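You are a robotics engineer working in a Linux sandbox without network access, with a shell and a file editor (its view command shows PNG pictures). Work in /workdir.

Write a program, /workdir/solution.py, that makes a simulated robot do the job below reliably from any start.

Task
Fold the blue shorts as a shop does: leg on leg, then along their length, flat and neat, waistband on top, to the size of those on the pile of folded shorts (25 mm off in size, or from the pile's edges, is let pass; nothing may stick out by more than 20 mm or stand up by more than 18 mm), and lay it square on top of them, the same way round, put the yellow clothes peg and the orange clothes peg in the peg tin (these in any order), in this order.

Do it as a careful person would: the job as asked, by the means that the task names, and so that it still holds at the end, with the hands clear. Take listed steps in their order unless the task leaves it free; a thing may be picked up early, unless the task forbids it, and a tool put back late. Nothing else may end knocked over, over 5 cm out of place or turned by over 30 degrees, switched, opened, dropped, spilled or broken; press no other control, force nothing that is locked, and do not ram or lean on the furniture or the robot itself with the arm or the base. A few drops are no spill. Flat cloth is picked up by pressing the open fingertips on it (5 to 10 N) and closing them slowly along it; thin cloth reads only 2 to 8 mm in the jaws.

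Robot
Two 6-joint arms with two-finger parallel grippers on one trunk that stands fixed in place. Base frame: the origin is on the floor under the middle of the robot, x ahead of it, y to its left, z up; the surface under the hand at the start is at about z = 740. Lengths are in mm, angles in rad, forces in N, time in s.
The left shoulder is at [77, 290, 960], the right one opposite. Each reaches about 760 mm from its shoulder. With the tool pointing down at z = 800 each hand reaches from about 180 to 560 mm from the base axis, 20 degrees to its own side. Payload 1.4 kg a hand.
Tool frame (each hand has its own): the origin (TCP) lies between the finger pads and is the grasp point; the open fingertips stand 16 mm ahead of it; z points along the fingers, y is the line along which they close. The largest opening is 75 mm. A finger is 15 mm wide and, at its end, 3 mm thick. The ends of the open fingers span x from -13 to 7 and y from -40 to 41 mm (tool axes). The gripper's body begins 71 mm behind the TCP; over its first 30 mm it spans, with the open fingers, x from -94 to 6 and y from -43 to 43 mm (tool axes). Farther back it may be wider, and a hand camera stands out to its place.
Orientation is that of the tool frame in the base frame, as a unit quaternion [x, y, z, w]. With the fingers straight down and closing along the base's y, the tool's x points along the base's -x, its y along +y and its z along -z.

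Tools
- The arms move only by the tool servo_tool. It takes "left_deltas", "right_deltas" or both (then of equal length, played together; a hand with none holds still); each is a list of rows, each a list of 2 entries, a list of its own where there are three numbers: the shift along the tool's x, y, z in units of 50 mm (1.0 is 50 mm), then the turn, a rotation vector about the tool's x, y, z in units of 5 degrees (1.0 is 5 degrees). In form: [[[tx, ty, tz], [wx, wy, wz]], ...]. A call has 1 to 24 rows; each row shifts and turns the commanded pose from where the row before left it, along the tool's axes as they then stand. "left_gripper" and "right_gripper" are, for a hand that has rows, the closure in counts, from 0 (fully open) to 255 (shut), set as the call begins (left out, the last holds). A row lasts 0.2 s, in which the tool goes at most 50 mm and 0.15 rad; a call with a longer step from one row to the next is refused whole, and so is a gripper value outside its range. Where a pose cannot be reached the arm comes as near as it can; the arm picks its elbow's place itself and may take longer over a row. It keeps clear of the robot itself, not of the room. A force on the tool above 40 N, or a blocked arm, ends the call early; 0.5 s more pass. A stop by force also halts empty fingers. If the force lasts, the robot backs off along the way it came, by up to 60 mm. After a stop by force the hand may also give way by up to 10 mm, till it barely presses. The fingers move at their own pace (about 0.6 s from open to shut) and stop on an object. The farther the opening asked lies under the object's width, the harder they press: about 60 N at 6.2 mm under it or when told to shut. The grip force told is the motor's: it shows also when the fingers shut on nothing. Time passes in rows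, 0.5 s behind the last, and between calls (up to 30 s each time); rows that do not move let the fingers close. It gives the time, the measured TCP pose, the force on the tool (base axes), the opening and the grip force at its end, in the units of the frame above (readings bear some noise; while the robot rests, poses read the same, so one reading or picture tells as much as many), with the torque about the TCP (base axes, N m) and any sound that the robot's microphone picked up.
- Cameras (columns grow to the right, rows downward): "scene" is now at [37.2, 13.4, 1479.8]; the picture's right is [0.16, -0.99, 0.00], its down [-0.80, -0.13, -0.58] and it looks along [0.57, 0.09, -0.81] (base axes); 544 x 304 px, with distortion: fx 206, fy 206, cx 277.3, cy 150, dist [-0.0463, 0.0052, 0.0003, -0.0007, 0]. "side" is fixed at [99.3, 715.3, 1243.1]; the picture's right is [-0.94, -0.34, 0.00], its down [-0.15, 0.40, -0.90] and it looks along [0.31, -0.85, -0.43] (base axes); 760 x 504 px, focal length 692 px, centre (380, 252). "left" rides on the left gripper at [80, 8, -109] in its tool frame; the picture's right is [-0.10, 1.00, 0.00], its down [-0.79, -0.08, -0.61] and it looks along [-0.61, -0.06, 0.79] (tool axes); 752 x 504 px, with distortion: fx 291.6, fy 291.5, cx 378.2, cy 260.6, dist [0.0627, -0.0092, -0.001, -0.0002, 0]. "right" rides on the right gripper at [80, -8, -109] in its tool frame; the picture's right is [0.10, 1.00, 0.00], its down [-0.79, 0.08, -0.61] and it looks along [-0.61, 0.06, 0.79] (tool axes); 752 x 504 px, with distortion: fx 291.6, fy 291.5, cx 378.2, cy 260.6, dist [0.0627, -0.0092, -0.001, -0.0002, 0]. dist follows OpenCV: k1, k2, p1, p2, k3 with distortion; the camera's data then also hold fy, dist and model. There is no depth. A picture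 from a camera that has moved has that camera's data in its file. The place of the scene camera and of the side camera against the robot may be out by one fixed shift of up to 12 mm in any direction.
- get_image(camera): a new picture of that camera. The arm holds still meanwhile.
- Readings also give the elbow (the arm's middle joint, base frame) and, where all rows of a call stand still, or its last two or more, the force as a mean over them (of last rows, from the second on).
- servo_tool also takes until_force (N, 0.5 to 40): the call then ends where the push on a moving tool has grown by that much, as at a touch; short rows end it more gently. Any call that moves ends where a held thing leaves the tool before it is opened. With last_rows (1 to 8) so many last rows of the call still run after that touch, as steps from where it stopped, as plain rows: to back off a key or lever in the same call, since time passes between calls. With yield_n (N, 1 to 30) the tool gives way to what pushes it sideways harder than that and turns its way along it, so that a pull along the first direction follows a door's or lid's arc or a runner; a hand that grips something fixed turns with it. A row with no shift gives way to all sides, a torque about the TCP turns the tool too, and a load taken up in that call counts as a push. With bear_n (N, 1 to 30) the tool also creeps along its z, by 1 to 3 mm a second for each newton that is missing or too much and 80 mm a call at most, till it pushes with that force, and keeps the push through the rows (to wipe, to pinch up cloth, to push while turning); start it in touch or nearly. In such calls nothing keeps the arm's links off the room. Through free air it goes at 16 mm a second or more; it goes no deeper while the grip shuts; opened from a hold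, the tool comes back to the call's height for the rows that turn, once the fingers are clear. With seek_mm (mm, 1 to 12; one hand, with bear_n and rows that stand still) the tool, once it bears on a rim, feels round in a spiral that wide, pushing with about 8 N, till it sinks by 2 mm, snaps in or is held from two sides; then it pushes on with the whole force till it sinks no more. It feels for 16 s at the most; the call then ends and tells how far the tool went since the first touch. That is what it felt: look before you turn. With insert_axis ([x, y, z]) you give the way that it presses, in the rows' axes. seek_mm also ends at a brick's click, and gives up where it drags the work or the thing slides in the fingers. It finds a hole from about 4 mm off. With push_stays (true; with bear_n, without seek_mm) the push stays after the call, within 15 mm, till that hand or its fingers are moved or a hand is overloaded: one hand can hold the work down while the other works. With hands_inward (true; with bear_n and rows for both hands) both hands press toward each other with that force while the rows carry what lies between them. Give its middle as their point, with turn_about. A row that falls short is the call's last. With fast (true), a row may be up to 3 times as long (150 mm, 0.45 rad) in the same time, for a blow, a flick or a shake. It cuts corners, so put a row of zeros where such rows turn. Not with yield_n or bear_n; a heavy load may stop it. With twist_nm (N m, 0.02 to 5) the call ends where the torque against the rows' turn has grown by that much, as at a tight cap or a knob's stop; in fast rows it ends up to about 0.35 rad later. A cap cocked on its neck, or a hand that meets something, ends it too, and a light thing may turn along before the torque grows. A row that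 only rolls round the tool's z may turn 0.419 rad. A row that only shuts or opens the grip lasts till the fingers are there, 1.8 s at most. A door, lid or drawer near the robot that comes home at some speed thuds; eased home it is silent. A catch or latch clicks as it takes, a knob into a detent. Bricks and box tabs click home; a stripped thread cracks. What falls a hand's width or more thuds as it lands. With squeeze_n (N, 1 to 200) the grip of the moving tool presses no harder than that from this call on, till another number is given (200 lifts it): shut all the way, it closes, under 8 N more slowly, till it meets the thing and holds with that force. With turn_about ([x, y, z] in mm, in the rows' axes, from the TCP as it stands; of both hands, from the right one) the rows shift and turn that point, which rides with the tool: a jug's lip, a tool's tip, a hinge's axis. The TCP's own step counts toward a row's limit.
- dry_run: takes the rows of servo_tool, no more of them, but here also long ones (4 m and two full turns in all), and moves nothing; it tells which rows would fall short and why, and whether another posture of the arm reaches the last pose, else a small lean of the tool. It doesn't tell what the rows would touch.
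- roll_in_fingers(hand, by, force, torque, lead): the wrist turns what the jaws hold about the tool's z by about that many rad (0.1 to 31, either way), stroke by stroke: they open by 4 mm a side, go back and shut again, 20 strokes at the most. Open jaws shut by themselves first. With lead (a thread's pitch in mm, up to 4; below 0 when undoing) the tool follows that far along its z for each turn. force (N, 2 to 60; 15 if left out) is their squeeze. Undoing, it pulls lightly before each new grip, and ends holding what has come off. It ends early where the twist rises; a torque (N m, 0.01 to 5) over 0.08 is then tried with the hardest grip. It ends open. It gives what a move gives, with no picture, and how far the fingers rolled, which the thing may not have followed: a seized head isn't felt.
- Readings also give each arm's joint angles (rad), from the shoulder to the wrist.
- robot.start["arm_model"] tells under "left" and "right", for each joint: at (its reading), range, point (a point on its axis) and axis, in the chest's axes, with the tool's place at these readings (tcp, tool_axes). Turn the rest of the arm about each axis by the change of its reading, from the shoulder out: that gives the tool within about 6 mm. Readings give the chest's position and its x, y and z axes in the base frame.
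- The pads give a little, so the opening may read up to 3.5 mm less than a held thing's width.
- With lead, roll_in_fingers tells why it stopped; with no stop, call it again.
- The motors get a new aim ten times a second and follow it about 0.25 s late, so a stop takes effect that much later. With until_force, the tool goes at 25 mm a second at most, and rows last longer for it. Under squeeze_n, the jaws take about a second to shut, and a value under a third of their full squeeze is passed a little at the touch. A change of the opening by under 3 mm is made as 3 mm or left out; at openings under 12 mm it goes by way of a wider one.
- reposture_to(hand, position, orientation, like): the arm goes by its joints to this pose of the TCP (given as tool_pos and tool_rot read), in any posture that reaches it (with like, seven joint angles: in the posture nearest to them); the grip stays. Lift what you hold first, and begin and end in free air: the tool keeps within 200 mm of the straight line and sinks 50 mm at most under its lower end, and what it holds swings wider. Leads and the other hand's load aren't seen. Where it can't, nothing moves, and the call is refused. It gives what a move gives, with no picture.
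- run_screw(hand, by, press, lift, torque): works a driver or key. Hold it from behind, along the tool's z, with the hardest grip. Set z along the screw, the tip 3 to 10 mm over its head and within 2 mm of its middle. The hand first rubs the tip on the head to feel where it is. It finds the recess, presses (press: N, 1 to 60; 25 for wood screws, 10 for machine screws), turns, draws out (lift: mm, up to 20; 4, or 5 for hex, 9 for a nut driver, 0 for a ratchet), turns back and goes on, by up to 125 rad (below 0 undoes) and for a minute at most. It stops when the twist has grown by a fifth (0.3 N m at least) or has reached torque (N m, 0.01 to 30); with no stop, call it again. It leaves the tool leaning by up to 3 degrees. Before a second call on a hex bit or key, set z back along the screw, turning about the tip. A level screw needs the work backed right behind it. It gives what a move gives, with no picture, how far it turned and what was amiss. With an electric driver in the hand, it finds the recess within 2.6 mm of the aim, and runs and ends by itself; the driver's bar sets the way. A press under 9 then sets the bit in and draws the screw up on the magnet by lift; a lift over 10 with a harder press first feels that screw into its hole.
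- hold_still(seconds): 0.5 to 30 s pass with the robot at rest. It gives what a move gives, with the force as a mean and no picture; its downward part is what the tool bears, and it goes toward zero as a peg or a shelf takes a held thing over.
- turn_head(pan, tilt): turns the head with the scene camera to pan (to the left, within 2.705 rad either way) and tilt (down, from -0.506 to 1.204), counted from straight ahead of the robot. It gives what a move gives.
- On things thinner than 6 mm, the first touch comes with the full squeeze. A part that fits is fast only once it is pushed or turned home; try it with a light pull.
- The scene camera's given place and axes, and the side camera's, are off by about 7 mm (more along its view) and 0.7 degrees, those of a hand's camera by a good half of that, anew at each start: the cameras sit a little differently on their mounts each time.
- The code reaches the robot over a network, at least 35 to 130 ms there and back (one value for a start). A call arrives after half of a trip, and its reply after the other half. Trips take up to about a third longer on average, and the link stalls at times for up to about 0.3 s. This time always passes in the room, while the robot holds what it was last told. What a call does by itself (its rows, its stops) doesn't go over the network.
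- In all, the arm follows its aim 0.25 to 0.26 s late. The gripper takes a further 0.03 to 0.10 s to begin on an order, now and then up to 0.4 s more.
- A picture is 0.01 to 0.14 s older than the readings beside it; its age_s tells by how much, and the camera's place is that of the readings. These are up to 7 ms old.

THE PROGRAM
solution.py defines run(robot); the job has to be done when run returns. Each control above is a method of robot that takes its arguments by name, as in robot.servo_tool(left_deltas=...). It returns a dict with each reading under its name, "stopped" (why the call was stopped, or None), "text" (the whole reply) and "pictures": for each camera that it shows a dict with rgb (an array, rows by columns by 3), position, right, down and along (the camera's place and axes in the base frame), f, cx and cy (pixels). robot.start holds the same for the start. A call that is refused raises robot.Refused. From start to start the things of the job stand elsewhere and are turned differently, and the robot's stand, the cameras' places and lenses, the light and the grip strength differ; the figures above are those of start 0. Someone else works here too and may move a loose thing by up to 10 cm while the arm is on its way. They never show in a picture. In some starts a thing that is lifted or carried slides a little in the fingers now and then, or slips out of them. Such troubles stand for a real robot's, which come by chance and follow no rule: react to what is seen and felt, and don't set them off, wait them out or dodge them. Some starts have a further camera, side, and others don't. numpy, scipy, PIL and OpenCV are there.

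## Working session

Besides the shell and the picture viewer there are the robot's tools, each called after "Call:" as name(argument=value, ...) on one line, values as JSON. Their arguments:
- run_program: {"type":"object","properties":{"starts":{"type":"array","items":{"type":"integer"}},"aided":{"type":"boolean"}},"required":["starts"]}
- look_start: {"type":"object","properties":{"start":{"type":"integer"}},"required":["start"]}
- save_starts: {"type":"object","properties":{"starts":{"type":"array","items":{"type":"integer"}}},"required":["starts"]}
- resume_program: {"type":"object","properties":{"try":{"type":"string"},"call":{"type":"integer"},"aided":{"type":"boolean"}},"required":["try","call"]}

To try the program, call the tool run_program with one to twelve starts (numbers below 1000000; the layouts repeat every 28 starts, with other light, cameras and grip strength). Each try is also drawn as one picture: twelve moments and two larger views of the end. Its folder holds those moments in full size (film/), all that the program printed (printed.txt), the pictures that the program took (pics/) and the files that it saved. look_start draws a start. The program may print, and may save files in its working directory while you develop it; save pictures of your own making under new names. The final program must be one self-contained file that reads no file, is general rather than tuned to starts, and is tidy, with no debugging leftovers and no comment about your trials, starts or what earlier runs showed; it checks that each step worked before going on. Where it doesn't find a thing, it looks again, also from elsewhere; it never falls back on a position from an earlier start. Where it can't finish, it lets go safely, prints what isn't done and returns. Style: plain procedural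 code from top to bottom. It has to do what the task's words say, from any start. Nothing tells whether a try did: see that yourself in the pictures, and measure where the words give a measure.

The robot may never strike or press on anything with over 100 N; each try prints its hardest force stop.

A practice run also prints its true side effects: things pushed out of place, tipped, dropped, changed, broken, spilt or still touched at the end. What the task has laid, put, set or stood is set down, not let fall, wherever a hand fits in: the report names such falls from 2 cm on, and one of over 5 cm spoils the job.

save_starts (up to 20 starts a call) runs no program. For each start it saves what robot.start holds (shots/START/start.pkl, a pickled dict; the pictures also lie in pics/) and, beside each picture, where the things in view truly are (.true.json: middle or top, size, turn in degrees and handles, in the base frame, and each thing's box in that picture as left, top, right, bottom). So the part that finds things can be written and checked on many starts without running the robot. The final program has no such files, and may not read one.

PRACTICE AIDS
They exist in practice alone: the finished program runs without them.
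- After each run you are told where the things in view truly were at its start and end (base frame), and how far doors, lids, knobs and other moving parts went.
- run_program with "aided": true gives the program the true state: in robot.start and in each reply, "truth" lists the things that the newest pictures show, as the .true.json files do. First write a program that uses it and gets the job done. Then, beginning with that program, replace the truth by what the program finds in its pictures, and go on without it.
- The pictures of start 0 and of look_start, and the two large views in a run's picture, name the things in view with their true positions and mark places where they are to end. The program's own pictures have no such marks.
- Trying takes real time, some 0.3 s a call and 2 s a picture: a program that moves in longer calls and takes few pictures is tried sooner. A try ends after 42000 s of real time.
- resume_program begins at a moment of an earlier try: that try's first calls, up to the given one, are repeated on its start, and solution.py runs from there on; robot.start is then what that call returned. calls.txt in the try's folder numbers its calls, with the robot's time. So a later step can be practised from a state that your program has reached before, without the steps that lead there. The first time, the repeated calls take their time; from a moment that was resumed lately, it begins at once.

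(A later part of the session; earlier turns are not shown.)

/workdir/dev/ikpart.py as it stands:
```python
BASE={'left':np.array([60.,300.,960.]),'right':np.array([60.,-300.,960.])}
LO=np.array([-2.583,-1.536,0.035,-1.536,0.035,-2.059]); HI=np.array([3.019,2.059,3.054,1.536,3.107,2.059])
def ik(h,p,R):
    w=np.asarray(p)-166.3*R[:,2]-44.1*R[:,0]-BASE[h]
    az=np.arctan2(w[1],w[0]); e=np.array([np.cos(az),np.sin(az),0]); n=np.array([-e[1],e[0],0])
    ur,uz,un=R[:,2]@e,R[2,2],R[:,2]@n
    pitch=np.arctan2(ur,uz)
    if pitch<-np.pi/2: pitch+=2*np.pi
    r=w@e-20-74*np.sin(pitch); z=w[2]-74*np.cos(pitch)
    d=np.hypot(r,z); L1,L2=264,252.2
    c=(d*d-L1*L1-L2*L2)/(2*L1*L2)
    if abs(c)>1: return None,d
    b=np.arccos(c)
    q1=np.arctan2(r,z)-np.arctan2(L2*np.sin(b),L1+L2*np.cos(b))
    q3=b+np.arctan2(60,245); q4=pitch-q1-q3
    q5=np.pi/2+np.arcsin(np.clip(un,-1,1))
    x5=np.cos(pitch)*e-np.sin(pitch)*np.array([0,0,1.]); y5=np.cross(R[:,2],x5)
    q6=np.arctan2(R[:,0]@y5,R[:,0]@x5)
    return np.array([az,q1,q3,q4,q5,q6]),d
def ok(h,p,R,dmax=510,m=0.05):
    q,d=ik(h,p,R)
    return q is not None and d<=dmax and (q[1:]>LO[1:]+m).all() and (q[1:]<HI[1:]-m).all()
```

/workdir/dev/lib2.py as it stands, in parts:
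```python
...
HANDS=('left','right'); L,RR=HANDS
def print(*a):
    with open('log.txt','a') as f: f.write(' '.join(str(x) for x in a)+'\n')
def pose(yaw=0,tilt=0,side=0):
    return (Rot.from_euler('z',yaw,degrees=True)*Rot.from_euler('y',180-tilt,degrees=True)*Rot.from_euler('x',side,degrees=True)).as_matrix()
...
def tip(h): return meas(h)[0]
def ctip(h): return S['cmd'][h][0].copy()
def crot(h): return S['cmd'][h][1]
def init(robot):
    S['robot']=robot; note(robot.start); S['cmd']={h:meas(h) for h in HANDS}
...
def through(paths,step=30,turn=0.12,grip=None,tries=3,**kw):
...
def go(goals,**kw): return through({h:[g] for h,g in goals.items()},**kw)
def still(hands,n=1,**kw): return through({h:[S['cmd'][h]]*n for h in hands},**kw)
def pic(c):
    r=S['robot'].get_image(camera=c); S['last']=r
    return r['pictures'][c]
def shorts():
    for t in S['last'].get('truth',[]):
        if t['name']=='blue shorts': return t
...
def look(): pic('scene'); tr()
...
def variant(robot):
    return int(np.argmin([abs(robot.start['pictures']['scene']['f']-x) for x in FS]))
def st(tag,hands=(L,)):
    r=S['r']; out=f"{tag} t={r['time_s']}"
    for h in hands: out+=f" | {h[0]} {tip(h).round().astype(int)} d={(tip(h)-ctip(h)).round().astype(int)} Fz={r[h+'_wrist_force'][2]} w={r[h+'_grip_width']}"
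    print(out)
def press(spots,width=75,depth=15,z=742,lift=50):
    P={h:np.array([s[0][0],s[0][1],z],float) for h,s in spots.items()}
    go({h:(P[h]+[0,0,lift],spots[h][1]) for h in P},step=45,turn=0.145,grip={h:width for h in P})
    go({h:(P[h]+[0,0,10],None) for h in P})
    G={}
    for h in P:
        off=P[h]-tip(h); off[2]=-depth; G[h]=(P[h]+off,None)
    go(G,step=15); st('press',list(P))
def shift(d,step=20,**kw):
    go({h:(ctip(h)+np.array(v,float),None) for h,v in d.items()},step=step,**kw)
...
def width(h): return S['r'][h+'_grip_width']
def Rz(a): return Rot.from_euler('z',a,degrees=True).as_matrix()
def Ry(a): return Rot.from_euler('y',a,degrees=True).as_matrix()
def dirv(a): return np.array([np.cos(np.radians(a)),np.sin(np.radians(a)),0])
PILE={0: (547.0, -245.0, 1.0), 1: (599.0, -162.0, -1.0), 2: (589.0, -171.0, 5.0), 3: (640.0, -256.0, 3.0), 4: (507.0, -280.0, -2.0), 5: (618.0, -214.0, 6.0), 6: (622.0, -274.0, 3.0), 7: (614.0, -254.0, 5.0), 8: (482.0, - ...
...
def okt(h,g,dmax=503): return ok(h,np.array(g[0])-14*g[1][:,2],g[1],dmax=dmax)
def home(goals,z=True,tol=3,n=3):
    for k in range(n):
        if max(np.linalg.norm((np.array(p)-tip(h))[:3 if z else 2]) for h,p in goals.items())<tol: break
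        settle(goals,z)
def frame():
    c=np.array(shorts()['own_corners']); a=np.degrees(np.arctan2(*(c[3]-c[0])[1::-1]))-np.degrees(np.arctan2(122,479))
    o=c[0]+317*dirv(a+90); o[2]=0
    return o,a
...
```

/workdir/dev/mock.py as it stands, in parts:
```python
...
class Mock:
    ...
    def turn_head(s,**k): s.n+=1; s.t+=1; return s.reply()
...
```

```bash
cd /workdir/dev; cat > e8.py <<'E'
def slowshut(hands):
    still(hands,grip={h:0 for h in hands},squeeze_n=5); still(hands,grip={h:0 for h in hands},squeeze_n=200)
def fast(goals,**kw): return go(goals,step=100,turn=0.3,fast=True,**kw)
CLEAR={L:([300,480,950],pose(45,0)),RR:([220,-520,1000],pose(20,10))}
def leaned(h,p,hd):
    az=np.degrees(np.arctan2(*(np.array(p)-BASE[h])[1::-1]))
    return next((R for R in (Rz(az)@Ry(-t)@pose(hd) for t in range(0,60,5)) if okt(h,(p,R),490)),Rz(az)@Ry(-60)@pose(hd))
def drag(o,d):
    p=o+[400,0,745]; R=leaned(L,p+[d,0,0],0)
    fast({L:(p+[-40,0,150],R)}); press({L:(p[:2],R)},z=744,depth=16); shift({L:(d+8,0,0)},step=15); st('dragged'); shift({L:(-20,0,90)},step=45); fast({L:CLEAR[L]})
def hovers(o,pile,yaw):
    T=next((t for t in (0,10,15,20,25) if okt(L,(o+[45,-300,790],pose(-90,t)),500)),30)
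    C=np.array([*pile,815])-139*dirv(yaw)+158*dirv(yaw+90); D=C-317*dirv(yaw+90)
    fast({L:(o+[30,0,900],pose(-45,T)),RR:(D+[-30,0,100],leaned(RR,D,90))},grip={L:75,RR:75})
    fast({L:(o+[25,-330,800],pose(-90,T)),RR:(D+[0,15,10],None)}); still(HANDS,2); st('hover',HANDS); pic(L); pic(RR)
    fast({L:(o+[30,0,860],pose(0,0))})
    fast({L:(o+[22,290,795],pose(90,T)),RR:(C+[0,15,10],leaned(RR,C,90))},grip={L:40}); still(HANDS,2); st('hover',HANDS); pic(L); pic(RR)
    through({RR:[(C+[-30,-100,150],None),CLEAR[RR]]},step=100,turn=0.3,fast=True)
    return T
def fold1(o,T,rel):
    w,u0,v=40,3,284; u=u0+w/2
    for k in range(3):
        press({L:((o[0]+u+6*k,o[1]+v),pose(90,T))},width=w,depth=13)
        slowshut([L]); st('close')
        if width(L)>0.7: break
        still([L],grip={L:w}); shift({L:(0,0,50)})
    v=tip(L)[1]-o[1]
    a=ctip(L); b=o+[u0+w+6*k-10,-v-8,0]; pts=[]
    for s in np.linspace(0,1,25)[1:]:
        h=np.interp(s,[0,.04,.1,.17,.25,.42,.93,1],[0,35,58,68,68,55,50,22])
        p=a+(b-a)*s+[80*np.sin(np.pi*s)**0.8,0,0]; p[2]=745+h
        pts.append((p,pose(90-180*min(1,s/.5)**0.8,T*abs(2*s-1))))
    through({L:pts},step=149,turn=0.44,fast=True); st('arc')
    if rel in (0,2): go({L:(ctip(L),Ry(-22)@crot(L))})
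    home({L:(b[0],b[1],754)},n=2); st('end')
    if rel==0: still([L],grip={L:30}); shift({L:(0,0,50)})
    if rel==1:
        still([L],grip={L:46}); p=ctip(L); through({L:[(p+[0,0,8],None),(p+[-35,0,8],None),(p+[-62,0,-5],None),(p+[-62,0,50],None)]},step=15)
    if rel==2:
        still([L],grip={L:26}); p=ctip(L); through({L:[(p+[-15,0,10],None),(p+[-45,0,0],None),(p+[-45,0,50],None)]},step=15)
    if rel==3:
        still([L],grip={L:30}); p=ctip(L); shift({L:(0,0,50)}); R=pose(-20,T)
        fast({L:(p+[45,20,45],R)},grip={L:55}); home({L:(b[0]+45,b[1]+20,762)},n=2); p=ctip(L)
        through({L:[(p+[-45,0,0],None),(p+[-85,0,-12],None),(p+[-85,0,40],None)]},step=15)
    pic(L)
    through({L:[([330,200,950],pose(-70,20)),([330,450,930],pose(-50,30))]},step=100,turn=0.3,fast=True)
PROF={'b':[(0,0),(0,-80),(0,-140),(-20,-165),(-40,-180)],'f':[(0,0),(0,-120),(0,-170),(-25,-185)],'g':[(0,-20),(0,-130),(-10,-175),(-35,-185)]}
def fold2(o,a,pile,yaw,trials,rel):
    V={L:25,RR:245}; w=75
    P={h:o+202*dirv(a)-V[h]*dirv(a+90) for h in HANDS}
    tr_=next((t for t in (15,20,25,30,35) if okt(RR,(P[RR]+[0,0,800],Rz(a)@pose(85,t)),495)),40)
    B={L:pose(-90,33),RR:pose(85,tr_)}
    fast({h:(P[h]+[0,(60 if h==L else -60),860],Rz(a)@B[h]) for h in HANDS},grip={h:w for h in HANDS})
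    press({h:(P[h][:2],Rz(a)@B[h]) for h in HANDS},width=w,z=744,depth=22)
    slowshut(HANDS); st('close2',HANDS)
    for k in range(2):
        todo=[h for h in HANDS if width(h)<5]
        if not todo: break
        still(todo,grip={h:w for h in todo}); shift({h:(0,0,-8) for h in todo}); slowshut(todo); st('retry',HANDS)
    def at(c,z,a,ph):
        return {h:(np.array([c[0],c[1],z])+(158-V[h])*dirv(a+90),Rz(a-(np.interp(ph,[60,90],[0,12]) if h==L else 0))@Ry(-ph)@B[h]) for h in HANDS}
    E={h:np.zeros(3) for h in HANDS}
    def path(Q,**kw): through({h:[(at(*q)[h][0]+E[h],at(*q)[h][1]) for q in Q] for h in HANDS},**kw)
    def trim(q):
        for h in HANDS: E[h]=np.clip(E[h]+at(*q)[h][0]-tip(h),-30,30)
        path([q])
    c0=o+202*dirv(a)-158*dirv(a+90)
    path([(c0,800,a,0),(c0+[10,0,0],1050,a,45)],step=40); st('hang',HANDS); look()
    f=dirv(yaw); end=np.array([pile[0],pile[1],0])+(-139+32)*f
    top=772+241
    far=max([d for d in range(0,205,5) if all(okt(h,at(end+d*f,z,yaw,90)[h],508) for h in HANDS for z in (top+60,880))],default=0)
    F=end+far*f; print('far',far,'end',end,'F',F)
    for j,(D,c,prof) in enumerate(trials):
        z=top+c
        if j: path([(F-40*f,top-20,yaw,90)],step=35)
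        path([(F-D*f,z+20,yaw,90)],step=40,turn=0.145); still(HANDS,4)
        for h in HANDS: E[h]=np.array([0,(ctip(h)-tip(h))[1],(ctip(h)-tip(h))[2]])
        path([(F-D*f,z,yaw,90)]); st('ready',HANDS)
        path([(F+dx*f,z+dz,yaw,90+min(0,dz+100)*0.15) for dx,dz in [(-D/2,0)]+PROF[prof]],step=149,turn=0.44,fast=True)
        pic('scene'); t=shorts(); c_=np.array(t['own_corners'])
        print('SWING',trials[j],'hem',((c_[:2]-F)@f).round(),'waist',((c_[2:]-F)@f).round(),round((np.array(t['neck'])-F)@f),'z',c_[:,2].round(),'w',width(L),width(RR),'need',165-far,241-far)
    mid=end+min(far-50,50)*f
    path([(mid,830,yaw,65),(end+15*f,800,yaw,50)],step=20); trim((end+15*f,795,yaw,50)); st('near',HANDS)
    path([(end,785,yaw,50)],step=15); trim((end,785,yaw,50)); st('down',HANDS); report(pile,yaw)
    still(HANDS,grip={h:(22,22,32)[rel] for h in HANDS})
    if rel==0: shift({h:-45*f+[0,0,40] for h in HANDS},step=15)
    else: shift({h:-45*f+[0,0,4] for h in HANDS},step=15)
    shift({h:(-30,0,90) for h in HANDS},step=45)
    c=np.array([*pile,0]); view=(c-70*f-130*dirv(yaw+90)+[0,0,860],Rz(yaw)@Ry(-25)@pose(90,30))
    fast({L:([300,330,980],pose(-60,20)),RR:view}); pic(RR); fast({RR:CLEAR[RR]}); report(pile,yaw)
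    for spot in (c-120*f+120*dirv(yaw+90),c-120*f-90*dirv(yaw+90),c+45*f-125*dirv(yaw+90)):
        R=leaned(RR,spot+[0,0,790],0); fast({RR:(spot+[0,0,840],R)},grip={RR:40}); go({RR:(spot+[0,0,765],R)},step=20); st('pat',[RR]); shift({RR:(0,0,70)},step=45)
    fast({RR:view}); pic(RR); fast({RR:CLEAR[RR]}); report(pile,yaw)
def report(pile,yaw):
    pic('scene'); t=shorts(); f,l=dirv(yaw),dirv(yaw+90); z=np.array([*pile,0])-139*f+158*l
    print('   REP top',t['top_z'],'size',t.get('size'),[[int((c-z)@f),int((z-c)@l),int(c[2])] for c in np.array(t['own_corners']+[t['neck']])])
ST=[0,22,4,8,19,7,3,17,20,26,10,11]
def main(robot):
    init(robot); v=variant(robot); i=ST.index(v)
    trials={3:[(240,30,'b'),(160,30,'f')],17:[(160,20,'g'),(240,30,'f')],20:[(240,30,'g'),(160,20,'b')],26:[(160,30,'f'),(240,30,'b')],10:[(160,20,'b'),(240,30,'f')],11:[(240,30,'f'),(240,30,'b')]}.get(v,[([120,160][i%2],35,'b')])
    print('start',v,'rel1',i%4,'rel2',i%3,trials)
    robot.turn_head(pan=0.3,tilt=1.05)
    fast(CLEAR)
    look(); o,a=frame(); pile=PILE[v][:2]; yaw=PILE[v][2]
    if o[0]<250: drag(o,265-o[0]); look(); o,a=frame(); o[0]=max(o[0],250)
    T=hovers(o,pile,yaw)
    fold1(o,T,i%4); look(); o,a=frame()
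    fold2(o,a,pile,yaw,trials,i%3)
E
cat lib2.py ikpart.py e8.py > ../solution.py; python3 mock.py 0 22 4 8 19 7 3 17 20 26 10 11
```

```text
0 t 71 calls 65 pics 14
22 | t | 71 | calls | 64 | pics | 14 | call 48 right row 4 p=[ 480. -411.  871.] d=380 q=[-0.4  0.5  1.7  0.8  2.2 -2.1] | call 61 right row 6 p=[ 480. -411.  871.] d=380 q=[-0.4  0.5  1.7  0.8  2.2 -2.1]
4 | t | 81 | calls | 73 | pics | 15 | call 46 right row 0 p=[ 263. -362. 1048.] d=87 q=[-1.1 -1.6  3.   0.1  2.9 -1.4] | call 47 right row 2 p=[ 383. -366.  968.] d=69 q=[-0.4  0.2  3.1 -1.8  2.2 -1.5] | call 49 right row 0 p=[ 341. -365.  859.] d=49 q=[-0.5  1.   3.2 -2.3  2.2 -1.6] | call 57 right row 4 p=[ 427. -414.  871.] d=333 q=[-0.5  0.3  2.   0.7  2.2 -2.1] | call 70 right row 6 p=[ 427. -414.  871.] d=333 q=[-0.5  0.3  2.   0.7  2.2 -2.1]
8 | t | 85 | calls | 76 | pics | 15 | call 47 right row 7 p=[ 233. -299. 1066.] d=169 q=[ 0.7 -1.7  2.7  0.7  1.1 -1.4] | call 48 right row 0 p=[ 200. -365. 1068.] d=162 q=[-2.  -0.3  2.7 -4.   2.4  1.6] | call 49 right row 0 p=[ 200. -365. 1048.] d=150 q=[-2.  -0.2  2.8 -4.1  2.4  1.6] | call 50 right row 0 p=[ 280. -366. 1048.] d=85 q=[-0.9 -1.4  3.1 -0.1  2.7 -1.4] | call 52 right row 0 p=[ 317. -367.  859.] d=35 q=[-0.6  1.2  3.3 -2.5  2.4 -1.7] | call 58 right row 3 p=[ 327. -367.  825.] d=84 q=[-0.5 -0.1  3.1 -0.6  2.1 -1.8] | call 60 right row 2 p=[ 358. -396.  892.] d=236 q=[-0.6 -0.1  2.4  0.5  2.2 -2.1] | call 73 right row 6 p=[ 404. -415.  871.] d=319 q=[-0.5  0.3  2.   0.7  2.2 -2.2]
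19 t 71 calls 65 pics 14
7 t 71 calls 64 pics 14
3 t 79 calls 71 pics 15
17 | t | 83 | calls | 74 | pics | 15 | call 58 right row 5 p=[ 554. -419.  871.] d=447 q=[-0.4  0.8  1.3  0.9  2.2 -2.1] | call 71 right row 5 p=[ 554. -419.  871.] d=447 q=[-0.4  0.8  1.3  0.9  2.2 -2.1]
20 t 77 calls 71 pics 15
26 | t | 78 | calls | 70 | pics | 15 | call 54 right row 5 p=[ 536. -457.  871.] d=442 q=[-0.5  0.7  1.3  0.9  2.2 -2.1] | call 67 right row 6 p=[ 536. -457.  871.] d=442 q=[-0.5  0.7  1.3  0.9  2.2 -2.1]
10 | t | 78 | calls | 71 | pics | 15 | call 55 right row 5 p=[ 615. -446.  871.] d=511 q=[-0.4  1.2  0.5  1.3  2.2 -2.1] | call 68 right row 5 p=[ 615. -446.  871.] d=511 q=[-0.4  1.2  0.5  1.3  2.2 -2.1]
11 | t | 82 | calls | 74 | pics | 15 | call 14 right row 1 p=[ 498. -273.  979.] d=487 q=[ 0.2  0.7  0.9  1.6  1.6 -1.7]
```

```bash
cd /workdir/dev; python3 - <<'E'
s=open('e8.py').read()
a=s.index("    far=max([d for d"); b=s.index("    mid=end+min(")
s=s[:a]+'''    for ph in (50,60,70,80,90):
        far=max([d for d in range(0,285,5) if all(okt(h,at(end+d*f,z,yaw,ph)[h],508) for h in HANDS for z in (top+60,880))],default=0)
        if far>=270: break
    F=end+far*f; print('far',far,'ph',ph,'end',end,'F',F)
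    for j,(D,c,prof) in enumerate(trials):
        z=top+c; p0=ph-D/8
        if j: path([(F-40*f,top-20,yaw,ph)],step=35)
        path([(F-D*f,z+20,yaw,p0)],step=40,turn=0.145); still(HANDS,4)
        for h in HANDS: E[h]=np.array([0,(ctip(h)-tip(h))[1],(ctip(h)-tip(h))[2]])
        path([(F-D*f,z,yaw,p0)]); st('ready',HANDS)
        if D: path([(F-D/2*f,z,yaw,(p0+ph)/2)]+[(F+dx*f,z+dz,yaw,ph+min(0,dz+100)*0.15) for dx,dz in PROF[prof]],step=149,turn=0.44,fast=True)
        else: path([(F,top-5,yaw,ph),(F-45*f,top-35,yaw,ph),(F-170*f,top-130,yaw,max(50,ph-20))],step=25)
        pic('scene'); t=shorts(); c_=np.array(t['own_corners'])
        print('SWING',trials[j],'hem',((c_[:2]-F)@f).round(),'waist',((c_[2:]-F)@f).round(),round((np.array(t['neck'])-F)@f),'z',c_[:,2].round(),'w',width(L),width(RR),'need',165-far,241-far)
'''+s[b:]
s=s.replace("path([(mid,830,yaw,65),","path([(mid,830,yaw,(ph+100)/3),").replace("pose(90,30))","pose(75,30))")
s=s.replace(".get(v,[([120,160][i%2],35,'b')])",".get(v,[({19:120,7:160,22:100}.get(v,0),35,'b')])")
open('e8.py','w').write(s)
E
cat lib2.py ikpart.py e8.py > ../solution.py; for s in 0 22 4 8 19 7 3 17 20 26 10 11; do python3 mock.py $s; grep ^far /tmp/mock/log.txt; done
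```

```text
0 t 72 calls 65 pics 14
far 280 ph 90 end [ 440.  -246.9    0. ] F [ 720. -242.    0.]
22 t 71 calls 64 pics 14
far 260 ph 90 end [ 443.1 -274.7    0. ] F [ 702.9 -265.7    0. ]
4 t 82 calls 73 pics 15
far 280 ph 90 end [ 400.1 -276.3    0. ] F [ 679.9 -286.     0. ]
8 | t | 86 | calls | 76 | pics | 15 | call 58 right row 3 p=[ 327. -367.  825.] d=84 q=[-0.5 -0.1  3.1 -0.6  2.1 -1.8]
far 280 ph 80 end [ 375.  -277.1    0. ] F [ 655. -282.    0.]
19 t 70 calls 65 pics 14
far 190 ph 90 end [ 523.1 -229.3    0. ] F [ 712.9 -235.9    0. ]
7 t 71 calls 64 pics 14
far 215 ph 90 end [ 507.4 -263.3    0. ] F [ 721.6 -244.6    0. ]
3 t 79 calls 71 pics 15
far 180 ph 90 end [ 533.1 -261.6    0. ] F [ 712.9 -252.2    0. ]
17 t 83 calls 74 pics 15
far 185 ph 90 end [ 515.1 -283.6    0. ] F [ 699.9 -273.9    0. ]
20 t 77 calls 71 pics 15
far 150 ph 90 end [ 555.4 -224.7    0. ] F [ 704.8 -237.7    0. ]
26 t 78 calls 70 pics 15
far 145 ph 90 end [ 507.  -319.1    0. ] F [ 652.  -321.7    0. ]
10 t 79 calls 71 pics 15
far 100 ph 90 end [ 576.1 -310.6    0. ] F [ 676.  -305.4    0. ]
11 | t | 81 | calls | 74 | pics | 15 | call 14 right row 1 p=[ 498. -273.  979.] d=487 q=[ 0.2  0.7  0.9  1.6  1.6 -1.7]
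far 85 ph 90 end [ 552.1 -332.4    0. ] F [ 637.  -336.8    0. ]
```

```bash
cd /workdir/dev; python3 - <<'E'
s=open('e8.py').read()
s=s.replace("path([(mid,830,yaw,(ph+100)/3),","path([(mid,830,yaw,next((p for p in (50,55,60,65) if okt(L,at(mid,830,yaw,p)[L])),70)),")
open('e8.py','w').write(s)
E
cat lib2.py ikpart.py e8.py > ../solution.py; python3 mock.py 0 22 4 8 19 7 3 17 20 26 10 11
```

```text
0 t 72 calls 65 pics 14
22 t 71 calls 64 pics 14
4 t 82 calls 73 pics 15
8 | t | 86 | calls | 76 | pics | 15 | call 58 right row 3 p=[ 327. -367.  825.] d=84 q=[-0.5 -0.1  3.1 -0.6  2.1 -1.8]
19 t 70 calls 65 pics 14
7 t 71 calls 64 pics 14
3 t 79 calls 71 pics 15
17 t 83 calls 74 pics 15
20 t 77 calls 71 pics 15
26 t 78 calls 70 pics 15
10 t 79 calls 71 pics 15
11 | t | 81 | calls | 74 | pics | 15 | call 14 right row 1 p=[ 498. -273.  979.] d=487 q=[ 0.2  0.7  0.9  1.6  1.6 -1.7]
```

Call:
run_program(starts=[0,22,4,8,19,7,3,17,20,26,10,11], aided=true)

```text
start 0: the program ran to its end; ended at 86 s after 66 calls; force stops 0; side effects: none; picture: runs/012_start0/film.png
truly, at the start (base frame, mm): blue shorts middle [503.0, 260.0, 743.0], its own corners (two of the hem, then the upper outer ends) [[265.0, -57.0, 746.0], [265.0, 577.0, 746.0], [745.0, 458.0, 747.0], [744.0, 65.0, 750.0]], the middle of its top edge [745.0, 260.0, 743.0], 100% lying open; yellow clothes peg middle [325.0, -98.0, 748.0], turned -11.0 degrees; peg tin top [324.0, -249.0, 744.0], turned -90.0 degrees; orange clothes peg middle [333.0, -160.0, 748.0], turned 8.0 degrees; peg tin middle [324.0, -249.0, 765.0], turned -90.0 degrees; folded red shorts middle [547.0, -245.0, 764.0], turned -89.0 degrees; folded beige shorts middle [540.0, -239.0, 748.0], turned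 -91.0 degrees; red stopper middle [393.0, -445.0, 785.0], turned -90.0 degrees; green stopper middle [445.0, -445.0, 785.0], turned -90.0 degrees; mustard lid middle [506.0, -445.0, 774.0], turned -90.0 degrees; cruet post middle [565.0, -445.0, 806.0], turned -90.0 degrees; mustard pot middle [385.0, -555.0, 762.0], turned -90.0 degrees
truly, at the end (base frame, mm): blue shorts middle [541.0, -224.0, 781.0], its own corners (two of the hem, then the upper outer ends) [[635.0, -399.0, 780.0], [611.0, -394.0, 767.0], [688.0, -259.0, 789.0], [699.0, -260.0, 775.0]], the middle of its top edge [669.0, -72.0, 782.0], 32% lying open; yellow clothes peg middle [325.0, -98.0, 748.0], turned -11.0 degrees; peg tin top [324.0, -249.0, 744.0], turned -90.0 degrees; orange clothes peg middle [333.0, -160.0, 748.0], turned 8.0 degrees; red stopper middle [393.0, -445.0, 785.0], turned -90.0 degrees; mustard pot middle [385.0, -555.0, 762.0], turned -90.0 degrees; blue liner middle [385.0, -635.0, 767.0], turned -90.0 degrees; green stopper middle [445.0, -445.0, 785.0], turned -90.0 degrees; mustard lid middle [506.0, -445.0, 774.0], turned -90.0 degrees; peg tin middle [324.0, -249.0, 765.0], turned -90.0 degrees; gallery plate middle [525.0, -582.0, 748.0], turned -90.0 degrees; cruet post middle [565.0, -445.0, 806.0], turned -90.0 degrees

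start 22: the program ran to its end; ended at 84 s after 65 calls; force stops 0; side effects: none; picture: runs/012_start22/film.png
truly, at the start (base frame, mm): blue shorts middle [503.0, 210.0, 743.0], its own corners (two of the hem, then the upper outer ends) [[265.0, -107.0, 746.0], [265.0, 527.0, 746.0], [745.0, 408.0, 747.0], [744.0, 15.0, 750.0]], the middle of its top edge [745.0, 210.0, 743.0], 100% lying open; yellow clothes peg middle [304.0, -153.0, 748.0], turned 7.0 degrees; peg tin top [329.0, -354.0, 744.0], turned -87.0 degrees; orange clothes peg middle [344.0, -215.0, 748.0], turned 18.0 degrees; peg tin middle [329.0, -354.0, 765.0], turned -87.0 degrees; folded red shorts middle [550.0, -271.0, 764.0], turned -88.0 degrees; folded beige shorts middle [543.0, -265.0, 748.0], turned -90.0 degrees; red stopper middle [393.0, -495.0, 785.0], turned -90.0 degrees; green stopper middle [445.0, -495.0, 785.0], turned -90.0 degrees; mustard lid middle [506.0, -495.0, 774.0], turned -90.0 degrees; cruet post middle [565.0, -495.0, 806.0], turned -90.0 degrees; mustard pot middle [385.0, -605.0, 762.0], turned -90.0 degrees
truly, at the end (base frame, mm): blue shorts middle [540.0, -254.0, 781.0], its own corners (two of the hem, then the upper outer ends) [[623.0, -432.0, 771.0], [621.0, -421.0, 769.0], [680.0, -303.0, 792.0], [698.0, -297.0, 776.0]], the middle of its top edge [680.0, -116.0, 791.0], 32% lying open; yellow clothes peg middle [304.0, -153.0, 748.0], turned 7.0 degrees; peg tin top [304.0, -352.0, 744.0], turned -96.0 degrees; orange clothes peg middle [344.0, -215.0, 748.0], turned 18.0 degrees; red stopper middle [393.0, -495.0, 785.0], turned -90.0 degrees; mustard pot middle [385.0, -605.0, 762.0], turned -90.0 degrees;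 peg tin middle [304.0, -352.0, 765.0], turned -96.0 degrees; green stopper middle [445.0, -495.0, 785.0], turned -90.0 degrees; blue liner middle [385.0, -685.0, 767.0], turned -90.0 degrees; mustard lid middle [506.0, -495.0, 774.0], turned -90.0 degrees; cruet post middle [565.0, -495.0, 806.0], turned -90.0 degrees; gallery plate middle [525.0, -632.0, 748.0], turned -90.0 degrees

start 4: the program ran to its end; ended at 118 s after 94 calls; force stops 0; side effects: none; picture: runs/012_start4/film.png
truly, at the start (base frame, mm): blue shorts middle [453.0, 210.0, 743.0], its own corners (two of the hem, then the upper outer ends) [[215.0, -107.0, 746.0], [215.0, 527.0, 746.0], [695.0, 408.0, 747.0], [694.0, 15.0, 750.0]], the middle of its top edge [695.0, 210.0, 743.0], 100% lying open; yellow clothes peg middle [272.0, -158.0, 748.0], turned 1.0 degrees; peg tin top [261.0, -343.0, 744.0], turned -100.0 degrees; orange clothes peg middle [240.0, -222.0, 748.0], turned -7.0 degrees; peg tin middle [261.0, -343.0, 765.0], turned -100.0 degrees; folded red shorts middle [507.0, -280.0, 764.0], turned -92.0 degrees; folded beige shorts middle [501.0, -274.0, 748.0], turned -94.0 degrees; red stopper middle [343.0, -495.0, 785.0], turned -90.0 degrees; green stopper middle [395.0, -495.0, 785.0], turned -90.0 degrees; mustard lid middle [456.0, -495.0, 774.0], turned -90.0 degrees; cruet post middle [515.0, -495.0, 806.0], turned -90.0 degrees; mustard pot middle [335.0, -605.0, 762.0], turned -90.0 degrees
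truly, at the end (base frame, mm): blue shorts middle [527.0, -175.0, 772.0], its own corners (two of the hem, then the upper outer ends) [[561.0, -446.0, 772.0], [551.0, -51.0, 741.0], [685.0, -144.0, 753.0], [645.0, -319.0, 788.0]], the middle of its top edge [643.0, -130.0, 796.0], 45% lying open; yellow clothes peg middle [272.0, -158.0, 748.0], turned 1.0 degrees; peg tin top [256.0, -342.0, 744.0], turned -103.0 degrees; orange clothes peg middle [240.0, -222.0, 748.0], turned -7.0 degrees; red stopper middle [343.0, -495.0, 785.0], turned -90.0 degrees; green stopper middle [395.0, -495.0, 785.0], turned -90.0 degrees; mustard pot middle [335.0, -605.0, 762.0], turned -90.0 degrees; blue liner middle [335.0, -685.0, 767.0], turned -90.0 degrees; peg tin middle [256.0, -342.0, 765.0], turned -103.0 degrees; mustard lid middle [456.0, -495.0, 774.0], turned -90.0 degrees; cruet post middle [515.0, -495.0, 806.0], turned -90.0 degrees; gallery plate middle [475.0, -632.0, 748.0], turned -90.0 degrees

start 8: the program ran to its end; ended at 124 s after 93 calls; force stops 0; side effects: none; picture: runs/012_start8/film.png
truly, at the start (base frame, mm): blue shorts middle [403.0, 210.0, 743.0], its own corners (two of the hem, then the upper outer ends) [[165.0, -107.0, 746.0], [165.0, 527.0, 746.0], [645.0, 408.0, 747.0], [644.0, 15.0, 750.0]], the middle of its top edge [645.0, 210.0, 743.0], 100% lying open; yellow clothes peg middle [211.0, -161.0, 748.0], turned 6.0 degrees; peg tin top [229.0, -360.0, 744.0], turned -89.0 degrees; orange clothes peg middle [258.0, -270.0, 748.0], turned 8.0 degrees; peg tin middle [229.0, -360.0, 765.0], turned -89.0 degrees; folded red shorts middle [482.0, -279.0, 764.0], turned -91.0 degrees; folded beige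 shorts middle [476.0, -274.0, 748.0], turned -94.0 degrees; red stopper middle [293.0, -495.0, 785.0], turned -90.0 degrees; green stopper middle [345.0, -495.0, 785.0], turned -90.0 degrees; mustard lid middle [406.0, -495.0, 774.0], turned -90.0 degrees; cruet post middle [465.0, -495.0, 806.0], turned -90.0 degrees; mustard pot middle [285.0, -605.0, 762.0], turned -90.0 degrees
truly, at the end (base frame, mm): blue shorts middle [519.0, -176.0, 772.0], its own corners (two of the hem, then the upper outer ends) [[547.0, -419.0, 765.0], [493.0, -33.0, 742.0], [685.0, 0.0, 745.0], [631.0, -334.0, 777.0]], the middle of its top edge [640.0, -147.0, 770.0], 42% lying open; yellow clothes peg middle [211.0, -161.0, 748.0], turned 6.0 degrees; peg tin top [229.0, -360.0, 744.0], turned -89.0 degrees; orange clothes peg middle [258.0, -270.0, 748.0], turned 8.0 degrees; red stopper middle [293.0, -495.0, 785.0], turned -90.0 degrees; green stopper middle [345.0, -495.0, 785.0], turned -90.0 degrees; mustard pot middle [285.0, -605.0, 762.0], turned -90.0 degrees; mustard lid middle [406.0, -495.0, 774.0], turned -90.0 degrees; blue liner middle [285.0, -685.0, 767.0], turned -90.0 degrees; peg tin middle [229.0, -360.0, 765.0], turned -89.0 degrees; cruet post middle [465.0, -495.0, 806.0], turned -90.0 degrees; gallery plate middle [425.0, -632.0, 748.0], turned -90.0 degrees; folded red shorts middle [482.0, -279.0, 764.0], turned -91.0 degrees; cruet base middle [400.0, -840.0, 768.0], turned -90.0 degrees; folded beige shorts middle [476.0, -273.0, 748.0], turned -94.0 degrees

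start 19: the program ran to its end; ended at 103 s after 84 calls; force stops 0; side effects: none; picture: runs/012_start19/film.png
truly, at the start (base frame, mm): blue shorts middle [503.0, 260.0, 743.0], its own corners (two of the hem, then the upper outer ends) [[265.0, -57.0, 746.0], [265.0, 577.0, 746.0], [745.0, 458.0, 747.0], [744.0, 65.0, 750.0]], the middle of its top edge [745.0, 260.0, 743.0], 100% lying open; yellow clothes peg middle [347.0, -91.0, 748.0], turned -3.0 degrees; peg tin top [404.0, -246.0, 744.0], turned -89.0 degrees; orange clothes peg middle [337.0, -153.0, 748.0], turned -22.0 degrees; peg tin middle [404.0, -246.0, 765.0], turned -89.0 degrees; red stopper middle [393.0, -445.0, 785.0], turned -90.0 degrees; green stopper middle [445.0, -445.0, 785.0], turned -90.0 degrees; folded red shorts middle [630.0, -233.0, 764.0], turned -92.0 degrees; folded beige shorts middle [624.0, -227.0, 748.0], turned -94.0 degrees; mustard lid middle [506.0, -445.0, 774.0], turned -90.0 degrees; cruet post middle [565.0, -445.0, 806.0], turned -90.0 degrees; mustard pot middle [385.0, -555.0, 762.0], turned -90.0 degrees
truly, at the end (base frame, mm): blue shorts middle [631.0, -197.0, 781.0], its own corners (two of the hem, then the upper outer ends) [[718.0, -369.0, 774.0], [709.0, -349.0, 772.0], [774.0, -249.0, 785.0], [775.0, -269.0, 764.0]], the middle of its top edge [783.0, -79.0, 777.0], 32% lying open; yellow clothes peg middle [347.0, -91.0, 748.0], turned -3.0 degrees; peg tin top [388.0, -243.0, 744.0], turned -93.0 degrees; orange clothes peg middle [337.0, -153.0, 748.0], turned -22.0 degrees; red stopper middle [393.0, -445.0, 785.0], turned -90.0 degrees; mustard pot middle [385.0, -555.0, 762.0], turned -90.0 degrees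; green stopper middle [445.0, -445.0, 785.0], turned -90.0 degrees; blue liner middle [385.0, -635.0, 767.0], turned -90.0 degrees; mustard lid middle [506.0, -445.0, 774.0], turned -90.0 degrees; peg tin middle [388.0, -243.0, 765.0], turned -93.0 degrees; cruet post middle [565.0, -445.0, 806.0], turned -92.0 degrees; gallery plate middle [525.0, -582.0, 748.0], turned -90.0 degrees

start 7: the program ran to its end; ended at 83 s after 65 calls; force stops 0; side effects: none; picture: runs/012_start7/film.png
truly, at the start (base frame, mm): blue shorts middle [503.0, 210.0, 743.0], its own corners (two of the hem, then the upper outer ends) [[265.0, -107.0, 746.0], [265.0, 527.0, 746.0], [745.0, 408.0, 747.0], [744.0, 15.0, 750.0]], the middle of its top edge [745.0, 210.0, 743.0], 100% lying open; yellow clothes peg middle [345.0, -135.0, 748.0], turned -162.0 degrees; peg tin top [363.0, -318.0, 744.0], turned -57.0 degrees; orange clothes peg middle [349.0, -202.0, 748.0], turned -13.0 degrees; peg tin middle [363.0, -318.0, 765.0], turned -57.0 degrees; folded red shorts middle [614.0, -254.0, 764.0], turned -85.0 degrees; red stopper middle [393.0, -495.0, 785.0], turned -90.0 degrees; folded beige shorts middle [607.0, -249.0, 748.0], turned -87.0 degrees; green stopper middle [445.0, -495.0, 785.0], turned -90.0 degrees; mustard lid middle [506.0, -495.0, 774.0], turned -90.0 degrees
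truly, at the end (base frame, mm): blue shorts middle [605.0, -236.0, 781.0], its own corners (two of the hem, then the upper outer ends) [[690.0, -412.0, 775.0], [685.0, -404.0, 769.0], [758.0, -269.0, 791.0], [765.0, -262.0, 761.0]], the middle of its top edge [736.0, -80.0, 789.0], 31% lying open; yellow clothes peg middle [345.0, -135.0, 748.0], turned -162.0 degrees; peg tin top [363.0, -318.0, 744.0], turned -57.0 degrees; orange clothes peg middle [349.0, -202.0, 748.0], turned -13.0 degrees; red stopper middle [393.0, -495.0, 785.0], turned -90.0 degrees; mustard pot middle [385.0, -605.0, 762.0], turned -90.0 degrees; green stopper middle [445.0, -495.0, 785.0], turned -90.0 degrees; blue liner middle [385.0, -685.0, 767.0], turned -90.0 degrees; peg tin middle [363.0, -318.0, 765.0], turned -57.0 degrees; mustard lid middle [506.0, -495.0, 774.0], turned -90.0 degrees; cruet post middle [565.0, -495.0, 806.0], turned -90.0 degrees; gallery plate middle [525.0, -632.0, 748.0], turned -90.0 degrees

start 3: the program ran to its end; ended at 94 s after 72 calls; force stops 0; side effects: none; picture: runs/012_start3/film.png
truly, at the start (base frame, mm): blue shorts middle [503.0, 210.0, 743.0], its own corners (two of the hem, then the upper outer ends) [[265.0, -107.0, 746.0], [265.0, 527.0, 746.0], [745.0, 408.0, 747.0], [744.0, 15.0, 750.0]], the middle of its top edge [745.0, 210.0, 743.0], 100% lying open; yellow clothes peg middle [245.0, -189.0, 748.0], turned 70.0 degrees; peg tin top [403.0, -329.0, 744.0], turned -86.0 degrees; orange clothes peg middle [386.0, -197.0, 748.0], turned 7.0 degrees; peg tin middle [403.0, -329.0, 765.0], turned -86.0 degrees; red stopper middle [393.0, -495.0, 785.0], turned -90.0 degrees; green stopper middle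 [445.0, -495.0, 785.0], turned -90.0 degrees; folded red shorts middle [640.0, -256.0, 764.0], turned -87.0 degrees; folded beige shorts middle [633.0, -250.0, 748.0], turned -90.0 degrees; mustard lid middle [506.0, -495.0, 774.0], turned -90.0 degrees; cruet post middle [565.0, -495.0, 806.0], turned -90.0 degrees; mustard pot middle [385.0, -605.0, 762.0], turned -90.0 degrees
truly, at the end (base frame, mm): blue shorts middle [645.0, -216.0, 784.0], its own corners (two of the hem, then the upper outer ends) [[760.0, -364.0, 764.0], [745.0, -355.0, 762.0], [770.0, -264.0, 776.0], [712.0, -258.0, 773.0]], the middle of its top edge [764.0, -82.0, 779.0], 29% lying open; yellow clothes peg middle [245.0, -189.0, 748.0], turned 70.0 degrees; peg tin top [400.0, -328.0, 744.0], turned -87.0 degrees; orange clothes peg middle [386.0, -197.0, 748.0], turned 7.0 degrees; red stopper middle [393.0, -495.0, 785.0], turned -90.0 degrees; green stopper middle [445.0, -495.0, 785.0], turned -90.0 degrees; mustard pot middle [385.0, -605.0, 762.0], turned -90.0 degrees; blue liner middle [385.0, -685.0, 767.0], turned -90.0 degrees; peg tin middle [400.0, -328.0, 765.0], turned -87.0 degrees; mustard lid middle [506.0, -495.0, 774.0], turned -90.0 degrees; cruet post middle [565.0, -495.0, 806.0], turned -90.0 degrees; gallery plate middle [525.0, -632.0, 748.0], turned -90.0 degrees

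start 17: the program ran to its end; ended at 96 s after 75 calls; force stops 0; side effects: none; picture: runs/012_start17/film.png
truly, at the start (base frame, mm): blue shorts middle [503.0, 210.0, 743.0], its own corners (two of the hem, then the upper outer ends) [[265.0, -107.0, 746.0], [265.0, 527.0, 746.0], [745.0, 408.0, 747.0], [744.0, 15.0, 750.0]], the middle of its top edge [745.0, 210.0, 743.0], 100% lying open; yellow clothes peg middle [293.0, -154.0, 748.0], turned 13.0 degrees; peg tin top [338.0, -357.0, 744.0], turned -105.0 degrees; orange clothes peg middle [361.0, -244.0, 748.0], turned -18.0 degrees; peg tin middle [338.0, -357.0, 765.0], turned -105.0 degrees; red stopper middle [393.0, -495.0, 785.0], turned -90.0 degrees; green stopper middle [445.0, -495.0, 785.0], turned -90.0 degrees; folded red shorts middle [622.0, -278.0, 764.0], turned -87.0 degrees; mustard lid middle [506.0, -495.0, 774.0], turned -90.0 degrees; folded beige shorts middle [616.0, -273.0, 748.0], turned -90.0 degrees; cruet post middle [565.0, -495.0, 806.0], turned -90.0 degrees; mustard pot middle [385.0, -605.0, 762.0], turned -90.0 degrees
truly, at the end (base frame, mm): blue shorts middle [620.0, -258.0, 781.0], its own corners (two of the hem, then the upper outer ends) [[704.0, -423.0, 789.0], [715.0, -411.0, 771.0], [751.0, -319.0, 782.0], [771.0, -288.0, 758.0]], the middle of its top edge [754.0, -134.0, 794.0], 30% lying open; yellow clothes peg middle [293.0, -154.0, 748.0], turned 13.0 degrees; peg tin top [338.0, -357.0, 744.0], turned -105.0 degrees; orange clothes peg middle [361.0, -244.0, 748.0], turned -18.0 degrees; red stopper middle [393.0, -495.0, 785.0], turned -90.0 degrees; green stopper middle [445.0, -495.0, 785.0], turned -90.0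 degrees; mustard pot middle [385.0, -605.0, 762.0], turned -90.0 degrees; peg tin middle [338.0, -357.0, 765.0], turned -105.0 degrees; blue liner middle [385.0, -685.0, 767.0], turned -90.0 degrees; mustard lid middle [506.0, -495.0, 774.0], turned -90.0 degrees; cruet post middle [565.0, -495.0, 806.0], turned -90.0 degrees; gallery plate middle [525.0, -632.0, 748.0], turned -90.0 degrees

start 20: the program ran to its end; ended at 89 s after 72 calls; force stops 0; side effects: none; picture: runs/012_start20/film.png
truly, at the start (base frame, mm): blue shorts middle [503.0, 260.0, 743.0], its own corners (two of the hem, then the upper outer ends) [[265.0, -57.0, 746.0], [265.0, 577.0, 746.0], [745.0, 458.0, 747.0], [744.0, 65.0, 750.0]], the middle of its top edge [745.0, 260.0, 743.0], 100% lying open; yellow clothes peg middle [321.0, -96.0, 748.0], turned 6.0 degrees; peg tin top [335.0, -281.0, 744.0], turned -58.0 degrees; orange clothes peg middle [406.0, -152.0, 748.0], turned -1.0 degrees; peg tin middle [335.0, -281.0, 765.0], turned -58.0 degrees; red stopper middle [393.0, -445.0, 785.0], turned -90.0 degrees; green stopper middle [445.0, -445.0, 785.0], turned -90.0 degrees; mustard lid middle [506.0, -445.0, 774.0], turned -90.0 degrees; folded red shorts middle [662.0, -234.0, 764.0], turned -95.0 degrees; folded beige shorts middle [656.0, -228.0, 748.0], turned -97.0 degrees; cruet post middle [565.0, -445.0, 806.0], turned -90.0 degrees
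truly, at the end (base frame, mm): blue shorts middle [662.0, -209.0, 783.0], its own corners (two of the hem, then the upper outer ends) [[696.0, -373.0, 773.0], [681.0, -374.0, 773.0], [755.0, -236.0, 773.0], [710.0, -222.0, 774.0]], the middle of its top edge [808.0, -86.0, 785.0], 29% lying open; yellow clothes peg middle [321.0, -96.0, 748.0], turned 6.0 degrees; peg tin top [335.0, -281.0, 744.0], turned -58.0 degrees; orange clothes peg middle [406.0, -152.0, 748.0], turned -1.0 degrees; red stopper middle [393.0, -445.0, 785.0], turned -90.0 degrees; mustard pot middle [385.0, -555.0, 762.0], turned -90.0 degrees; blue liner middle [385.0, -635.0, 767.0], turned -90.0 degrees; green stopper middle [445.0, -445.0, 785.0], turned -90.0 degrees; peg tin middle [335.0, -281.0, 765.0], turned -58.0 degrees; mustard lid middle [506.0, -445.0, 774.0], turned -90.0 degrees; cruet post middle [565.0, -445.0, 806.0], turned -90.0 degrees; gallery plate middle [525.0, -582.0, 748.0], turned -90.0 degrees

start 26: the program ran to its end; ended at 87 s after 71 calls; force stops 0; side effects: none; picture: runs/012_start26/film.png
truly, at the start (base frame, mm): blue shorts middle [553.0, 160.0, 743.0], its own corners (two of the hem, then the upper outer ends) [[315.0, -157.0, 746.0], [315.0, 477.0, 746.0], [795.0, 358.0, 747.0], [794.0, -35.0, 750.0]], the middle of its top edge [795.0, 160.0, 743.0], 100% lying open; yellow clothes peg middle [354.0, -192.0, 748.0], turned 18.0 degrees; peg tin top [383.0, -371.0, 744.0], turned -91.0 degrees; orange clothes peg middle [316.0, -262.0, 748.0], turned -164.0 degrees; peg tin middle [383.0, -371.0, 765.0], turned -91.0 degrees; red stopper middle [443.0, -545.0, 785.0], turned -90.0 degrees; folded red shorts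 middle [614.0, -321.0, 764.0], turned -91.0 degrees; folded beige shorts middle [608.0, -315.0, 748.0], turned -93.0 degrees; green stopper middle [495.0, -545.0, 785.0], turned -90.0 degrees; mustard lid middle [556.0, -545.0, 774.0], turned -90.0 degrees
truly, at the end (base frame, mm): blue shorts middle [607.0, -293.0, 783.0], its own corners (two of the hem, then the upper outer ends) [[684.0, -477.0, 762.0], [679.0, -459.0, 771.0], [709.0, -321.0, 773.0], [664.0, -325.0, 773.0]], the middle of its top edge [737.0, -153.0, 774.0], 30% lying open; yellow clothes peg middle [355.0, -198.0, 748.0], turned 8.0 degrees; peg tin top [383.0, -371.0, 744.0], turned -91.0 degrees; orange clothes peg middle [316.0, -262.0, 748.0], turned -164.0 degrees; red stopper middle [443.0, -545.0, 785.0], turned -90.0 degrees; peg tin middle [383.0, -371.0, 765.0], turned -91.0 degrees; green stopper middle [495.0, -545.0, 785.0], turned -90.0 degrees; mustard pot middle [435.0, -655.0, 762.0], turned -90.0 degrees; blue liner middle [435.0, -735.0, 767.0], turned -90.0 degrees; mustard lid middle [556.0, -545.0, 774.0], turned -90.0 degrees; cruet post middle [615.0, -545.0, 806.0], turned -90.0 degrees

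start 10: the program ran to its end; ended at 117 s after 87 calls; force stops 0; side effects: none; picture: runs/012_start10/film.png
truly, at the start (base frame, mm): blue shorts middle [553.0, 160.0, 743.0], its own corners (two of the hem, then the upper outer ends) [[315.0, -157.0, 746.0], [315.0, 477.0, 746.0], [795.0, 358.0, 747.0], [794.0, -35.0, 750.0]], the middle of its top edge [795.0, 160.0, 743.0], 100% lying open; yellow clothes peg middle [377.0, -183.0, 748.0], turned 7.0 degrees; peg tin top [443.0, -288.0, 744.0], turned -108.0 degrees; orange clothes peg middle [320.0, -256.0, 748.0], turned 3.0 degrees; peg tin middle [443.0, -288.0, 765.0], turned -108.0 degrees; red stopper middle [443.0, -545.0, 785.0], turned -90.0 degrees; green stopper middle [495.0, -545.0, 785.0], turned -90.0 degrees; folded red shorts middle [683.0, -305.0, 764.0], turned -87.0 degrees; folded beige shorts middle [677.0, -300.0, 748.0], turned -89.0 degrees; mustard lid middle [556.0, -545.0, 774.0], turned -90.0 degrees
truly, at the end (base frame, mm): blue shorts middle [666.0, -220.0, 788.0], its own corners (two of the hem, then the upper outer ends) [[550.0, -196.0, 773.0], [700.0, -425.0, 774.0], [757.0, -316.0, 775.0], [682.0, -91.0, 748.0]], the middle of its top edge [791.0, -130.0, 777.0], 28% lying open; yellow clothes peg middle [376.0, -183.0, 748.0], turned 6.0 degrees; peg tin top [443.0, -288.0, 744.0], turned -108.0 degrees; orange clothes peg middle [319.0, -257.0, 748.0], turned 2.0 degrees; red stopper middle [443.0, -545.0, 785.0], turned -90.0 degrees; mustard pot middle [435.0, -655.0, 762.0], turned -90.0 degrees; green stopper middle [495.0, -545.0, 785.0], turned -90.0 degrees; blue liner middle [435.0, -735.0, 767.0], turned -90.0 degrees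; mustard lid middle [556.0, -545.0, 774.0], turned -90.0 degrees; peg tin middle [443.0, -288.0, 765.0], turned -108.0 degrees; cruet post middle [615.0, -545.0, 806.0], turned -90.0 degrees

start 11: the program ran to its end; ended at 95 s after 75 calls; force stops 0; side effects: none; picture: runs/012_start11/film.png
truly, at the start (base frame, mm): blue shorts middle [553.0, 160.0, 743.0], its own corners (two of the hem, then the upper outer ends) [[315.0, -157.0, 746.0], [315.0, 477.0, 746.0], [795.0, 358.0, 747.0], [794.0, -35.0, 750.0]], the middle of its top edge [795.0, 160.0, 743.0], 100% lying open; yellow clothes peg middle [382.0, -192.0, 748.0], turned -15.0 degrees; peg tin top [405.0, -388.0, 744.0], turned -102.0 degrees; orange clothes peg middle [402.0, -269.0, 748.0], turned 25.0 degrees; peg tin middle [405.0, -388.0, 765.0], turned -102.0 degrees; red stopper middle [443.0, -545.0, 785.0], turned -90.0 degrees; green stopper middle [495.0, -545.0, 785.0], turned -90.0 degrees; folded red shorts middle [659.0, -338.0, 764.0], turned -93.0 degrees; folded beige shorts middle [653.0, -332.0, 748.0], turned -95.0 degrees; mustard lid middle [556.0, -545.0, 774.0], turned -90.0 degrees; cruet post middle [615.0, -545.0, 806.0], turned -90.0 degrees; mustard pot middle [435.0, -655.0, 762.0], turned -90.0 degrees
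truly, at the end (base frame, mm): blue shorts middle [646.0, -308.0, 786.0], its own corners (two of the hem, then the upper outer ends) [[719.0, -496.0, 762.0], [708.0, -472.0, 773.0], [675.0, -354.0, 773.0], [631.0, -360.0, 778.0]], the middle of its top edge [661.0, -173.0, 776.0], 25% lying open; yellow clothes peg middle [384.0, -201.0, 748.0], turned -2.0 degrees; peg tin top [387.0, -387.0, 744.0], turned -103.0 degrees; orange clothes peg middle [402.0, -269.0, 748.0], turned 25.0 degrees; red stopper middle [443.0, -545.0, 785.0], turned -90.0 degrees; peg tin middle [387.0, -387.0, 765.0], turned -103.0 degrees; green stopper middle [495.0, -545.0, 785.0], turned -90.0 degrees; mustard pot middle [435.0, -655.0, 762.0], turned -90.0 degrees; blue liner middle [435.0, -735.0, 767.0], turned -90.0 degrees; mustard lid middle [556.0, -545.0, 774.0], turned -90.0 degrees; cruet post middle [615.0, -545.0, 806.0], turned -90.0 degrees
```

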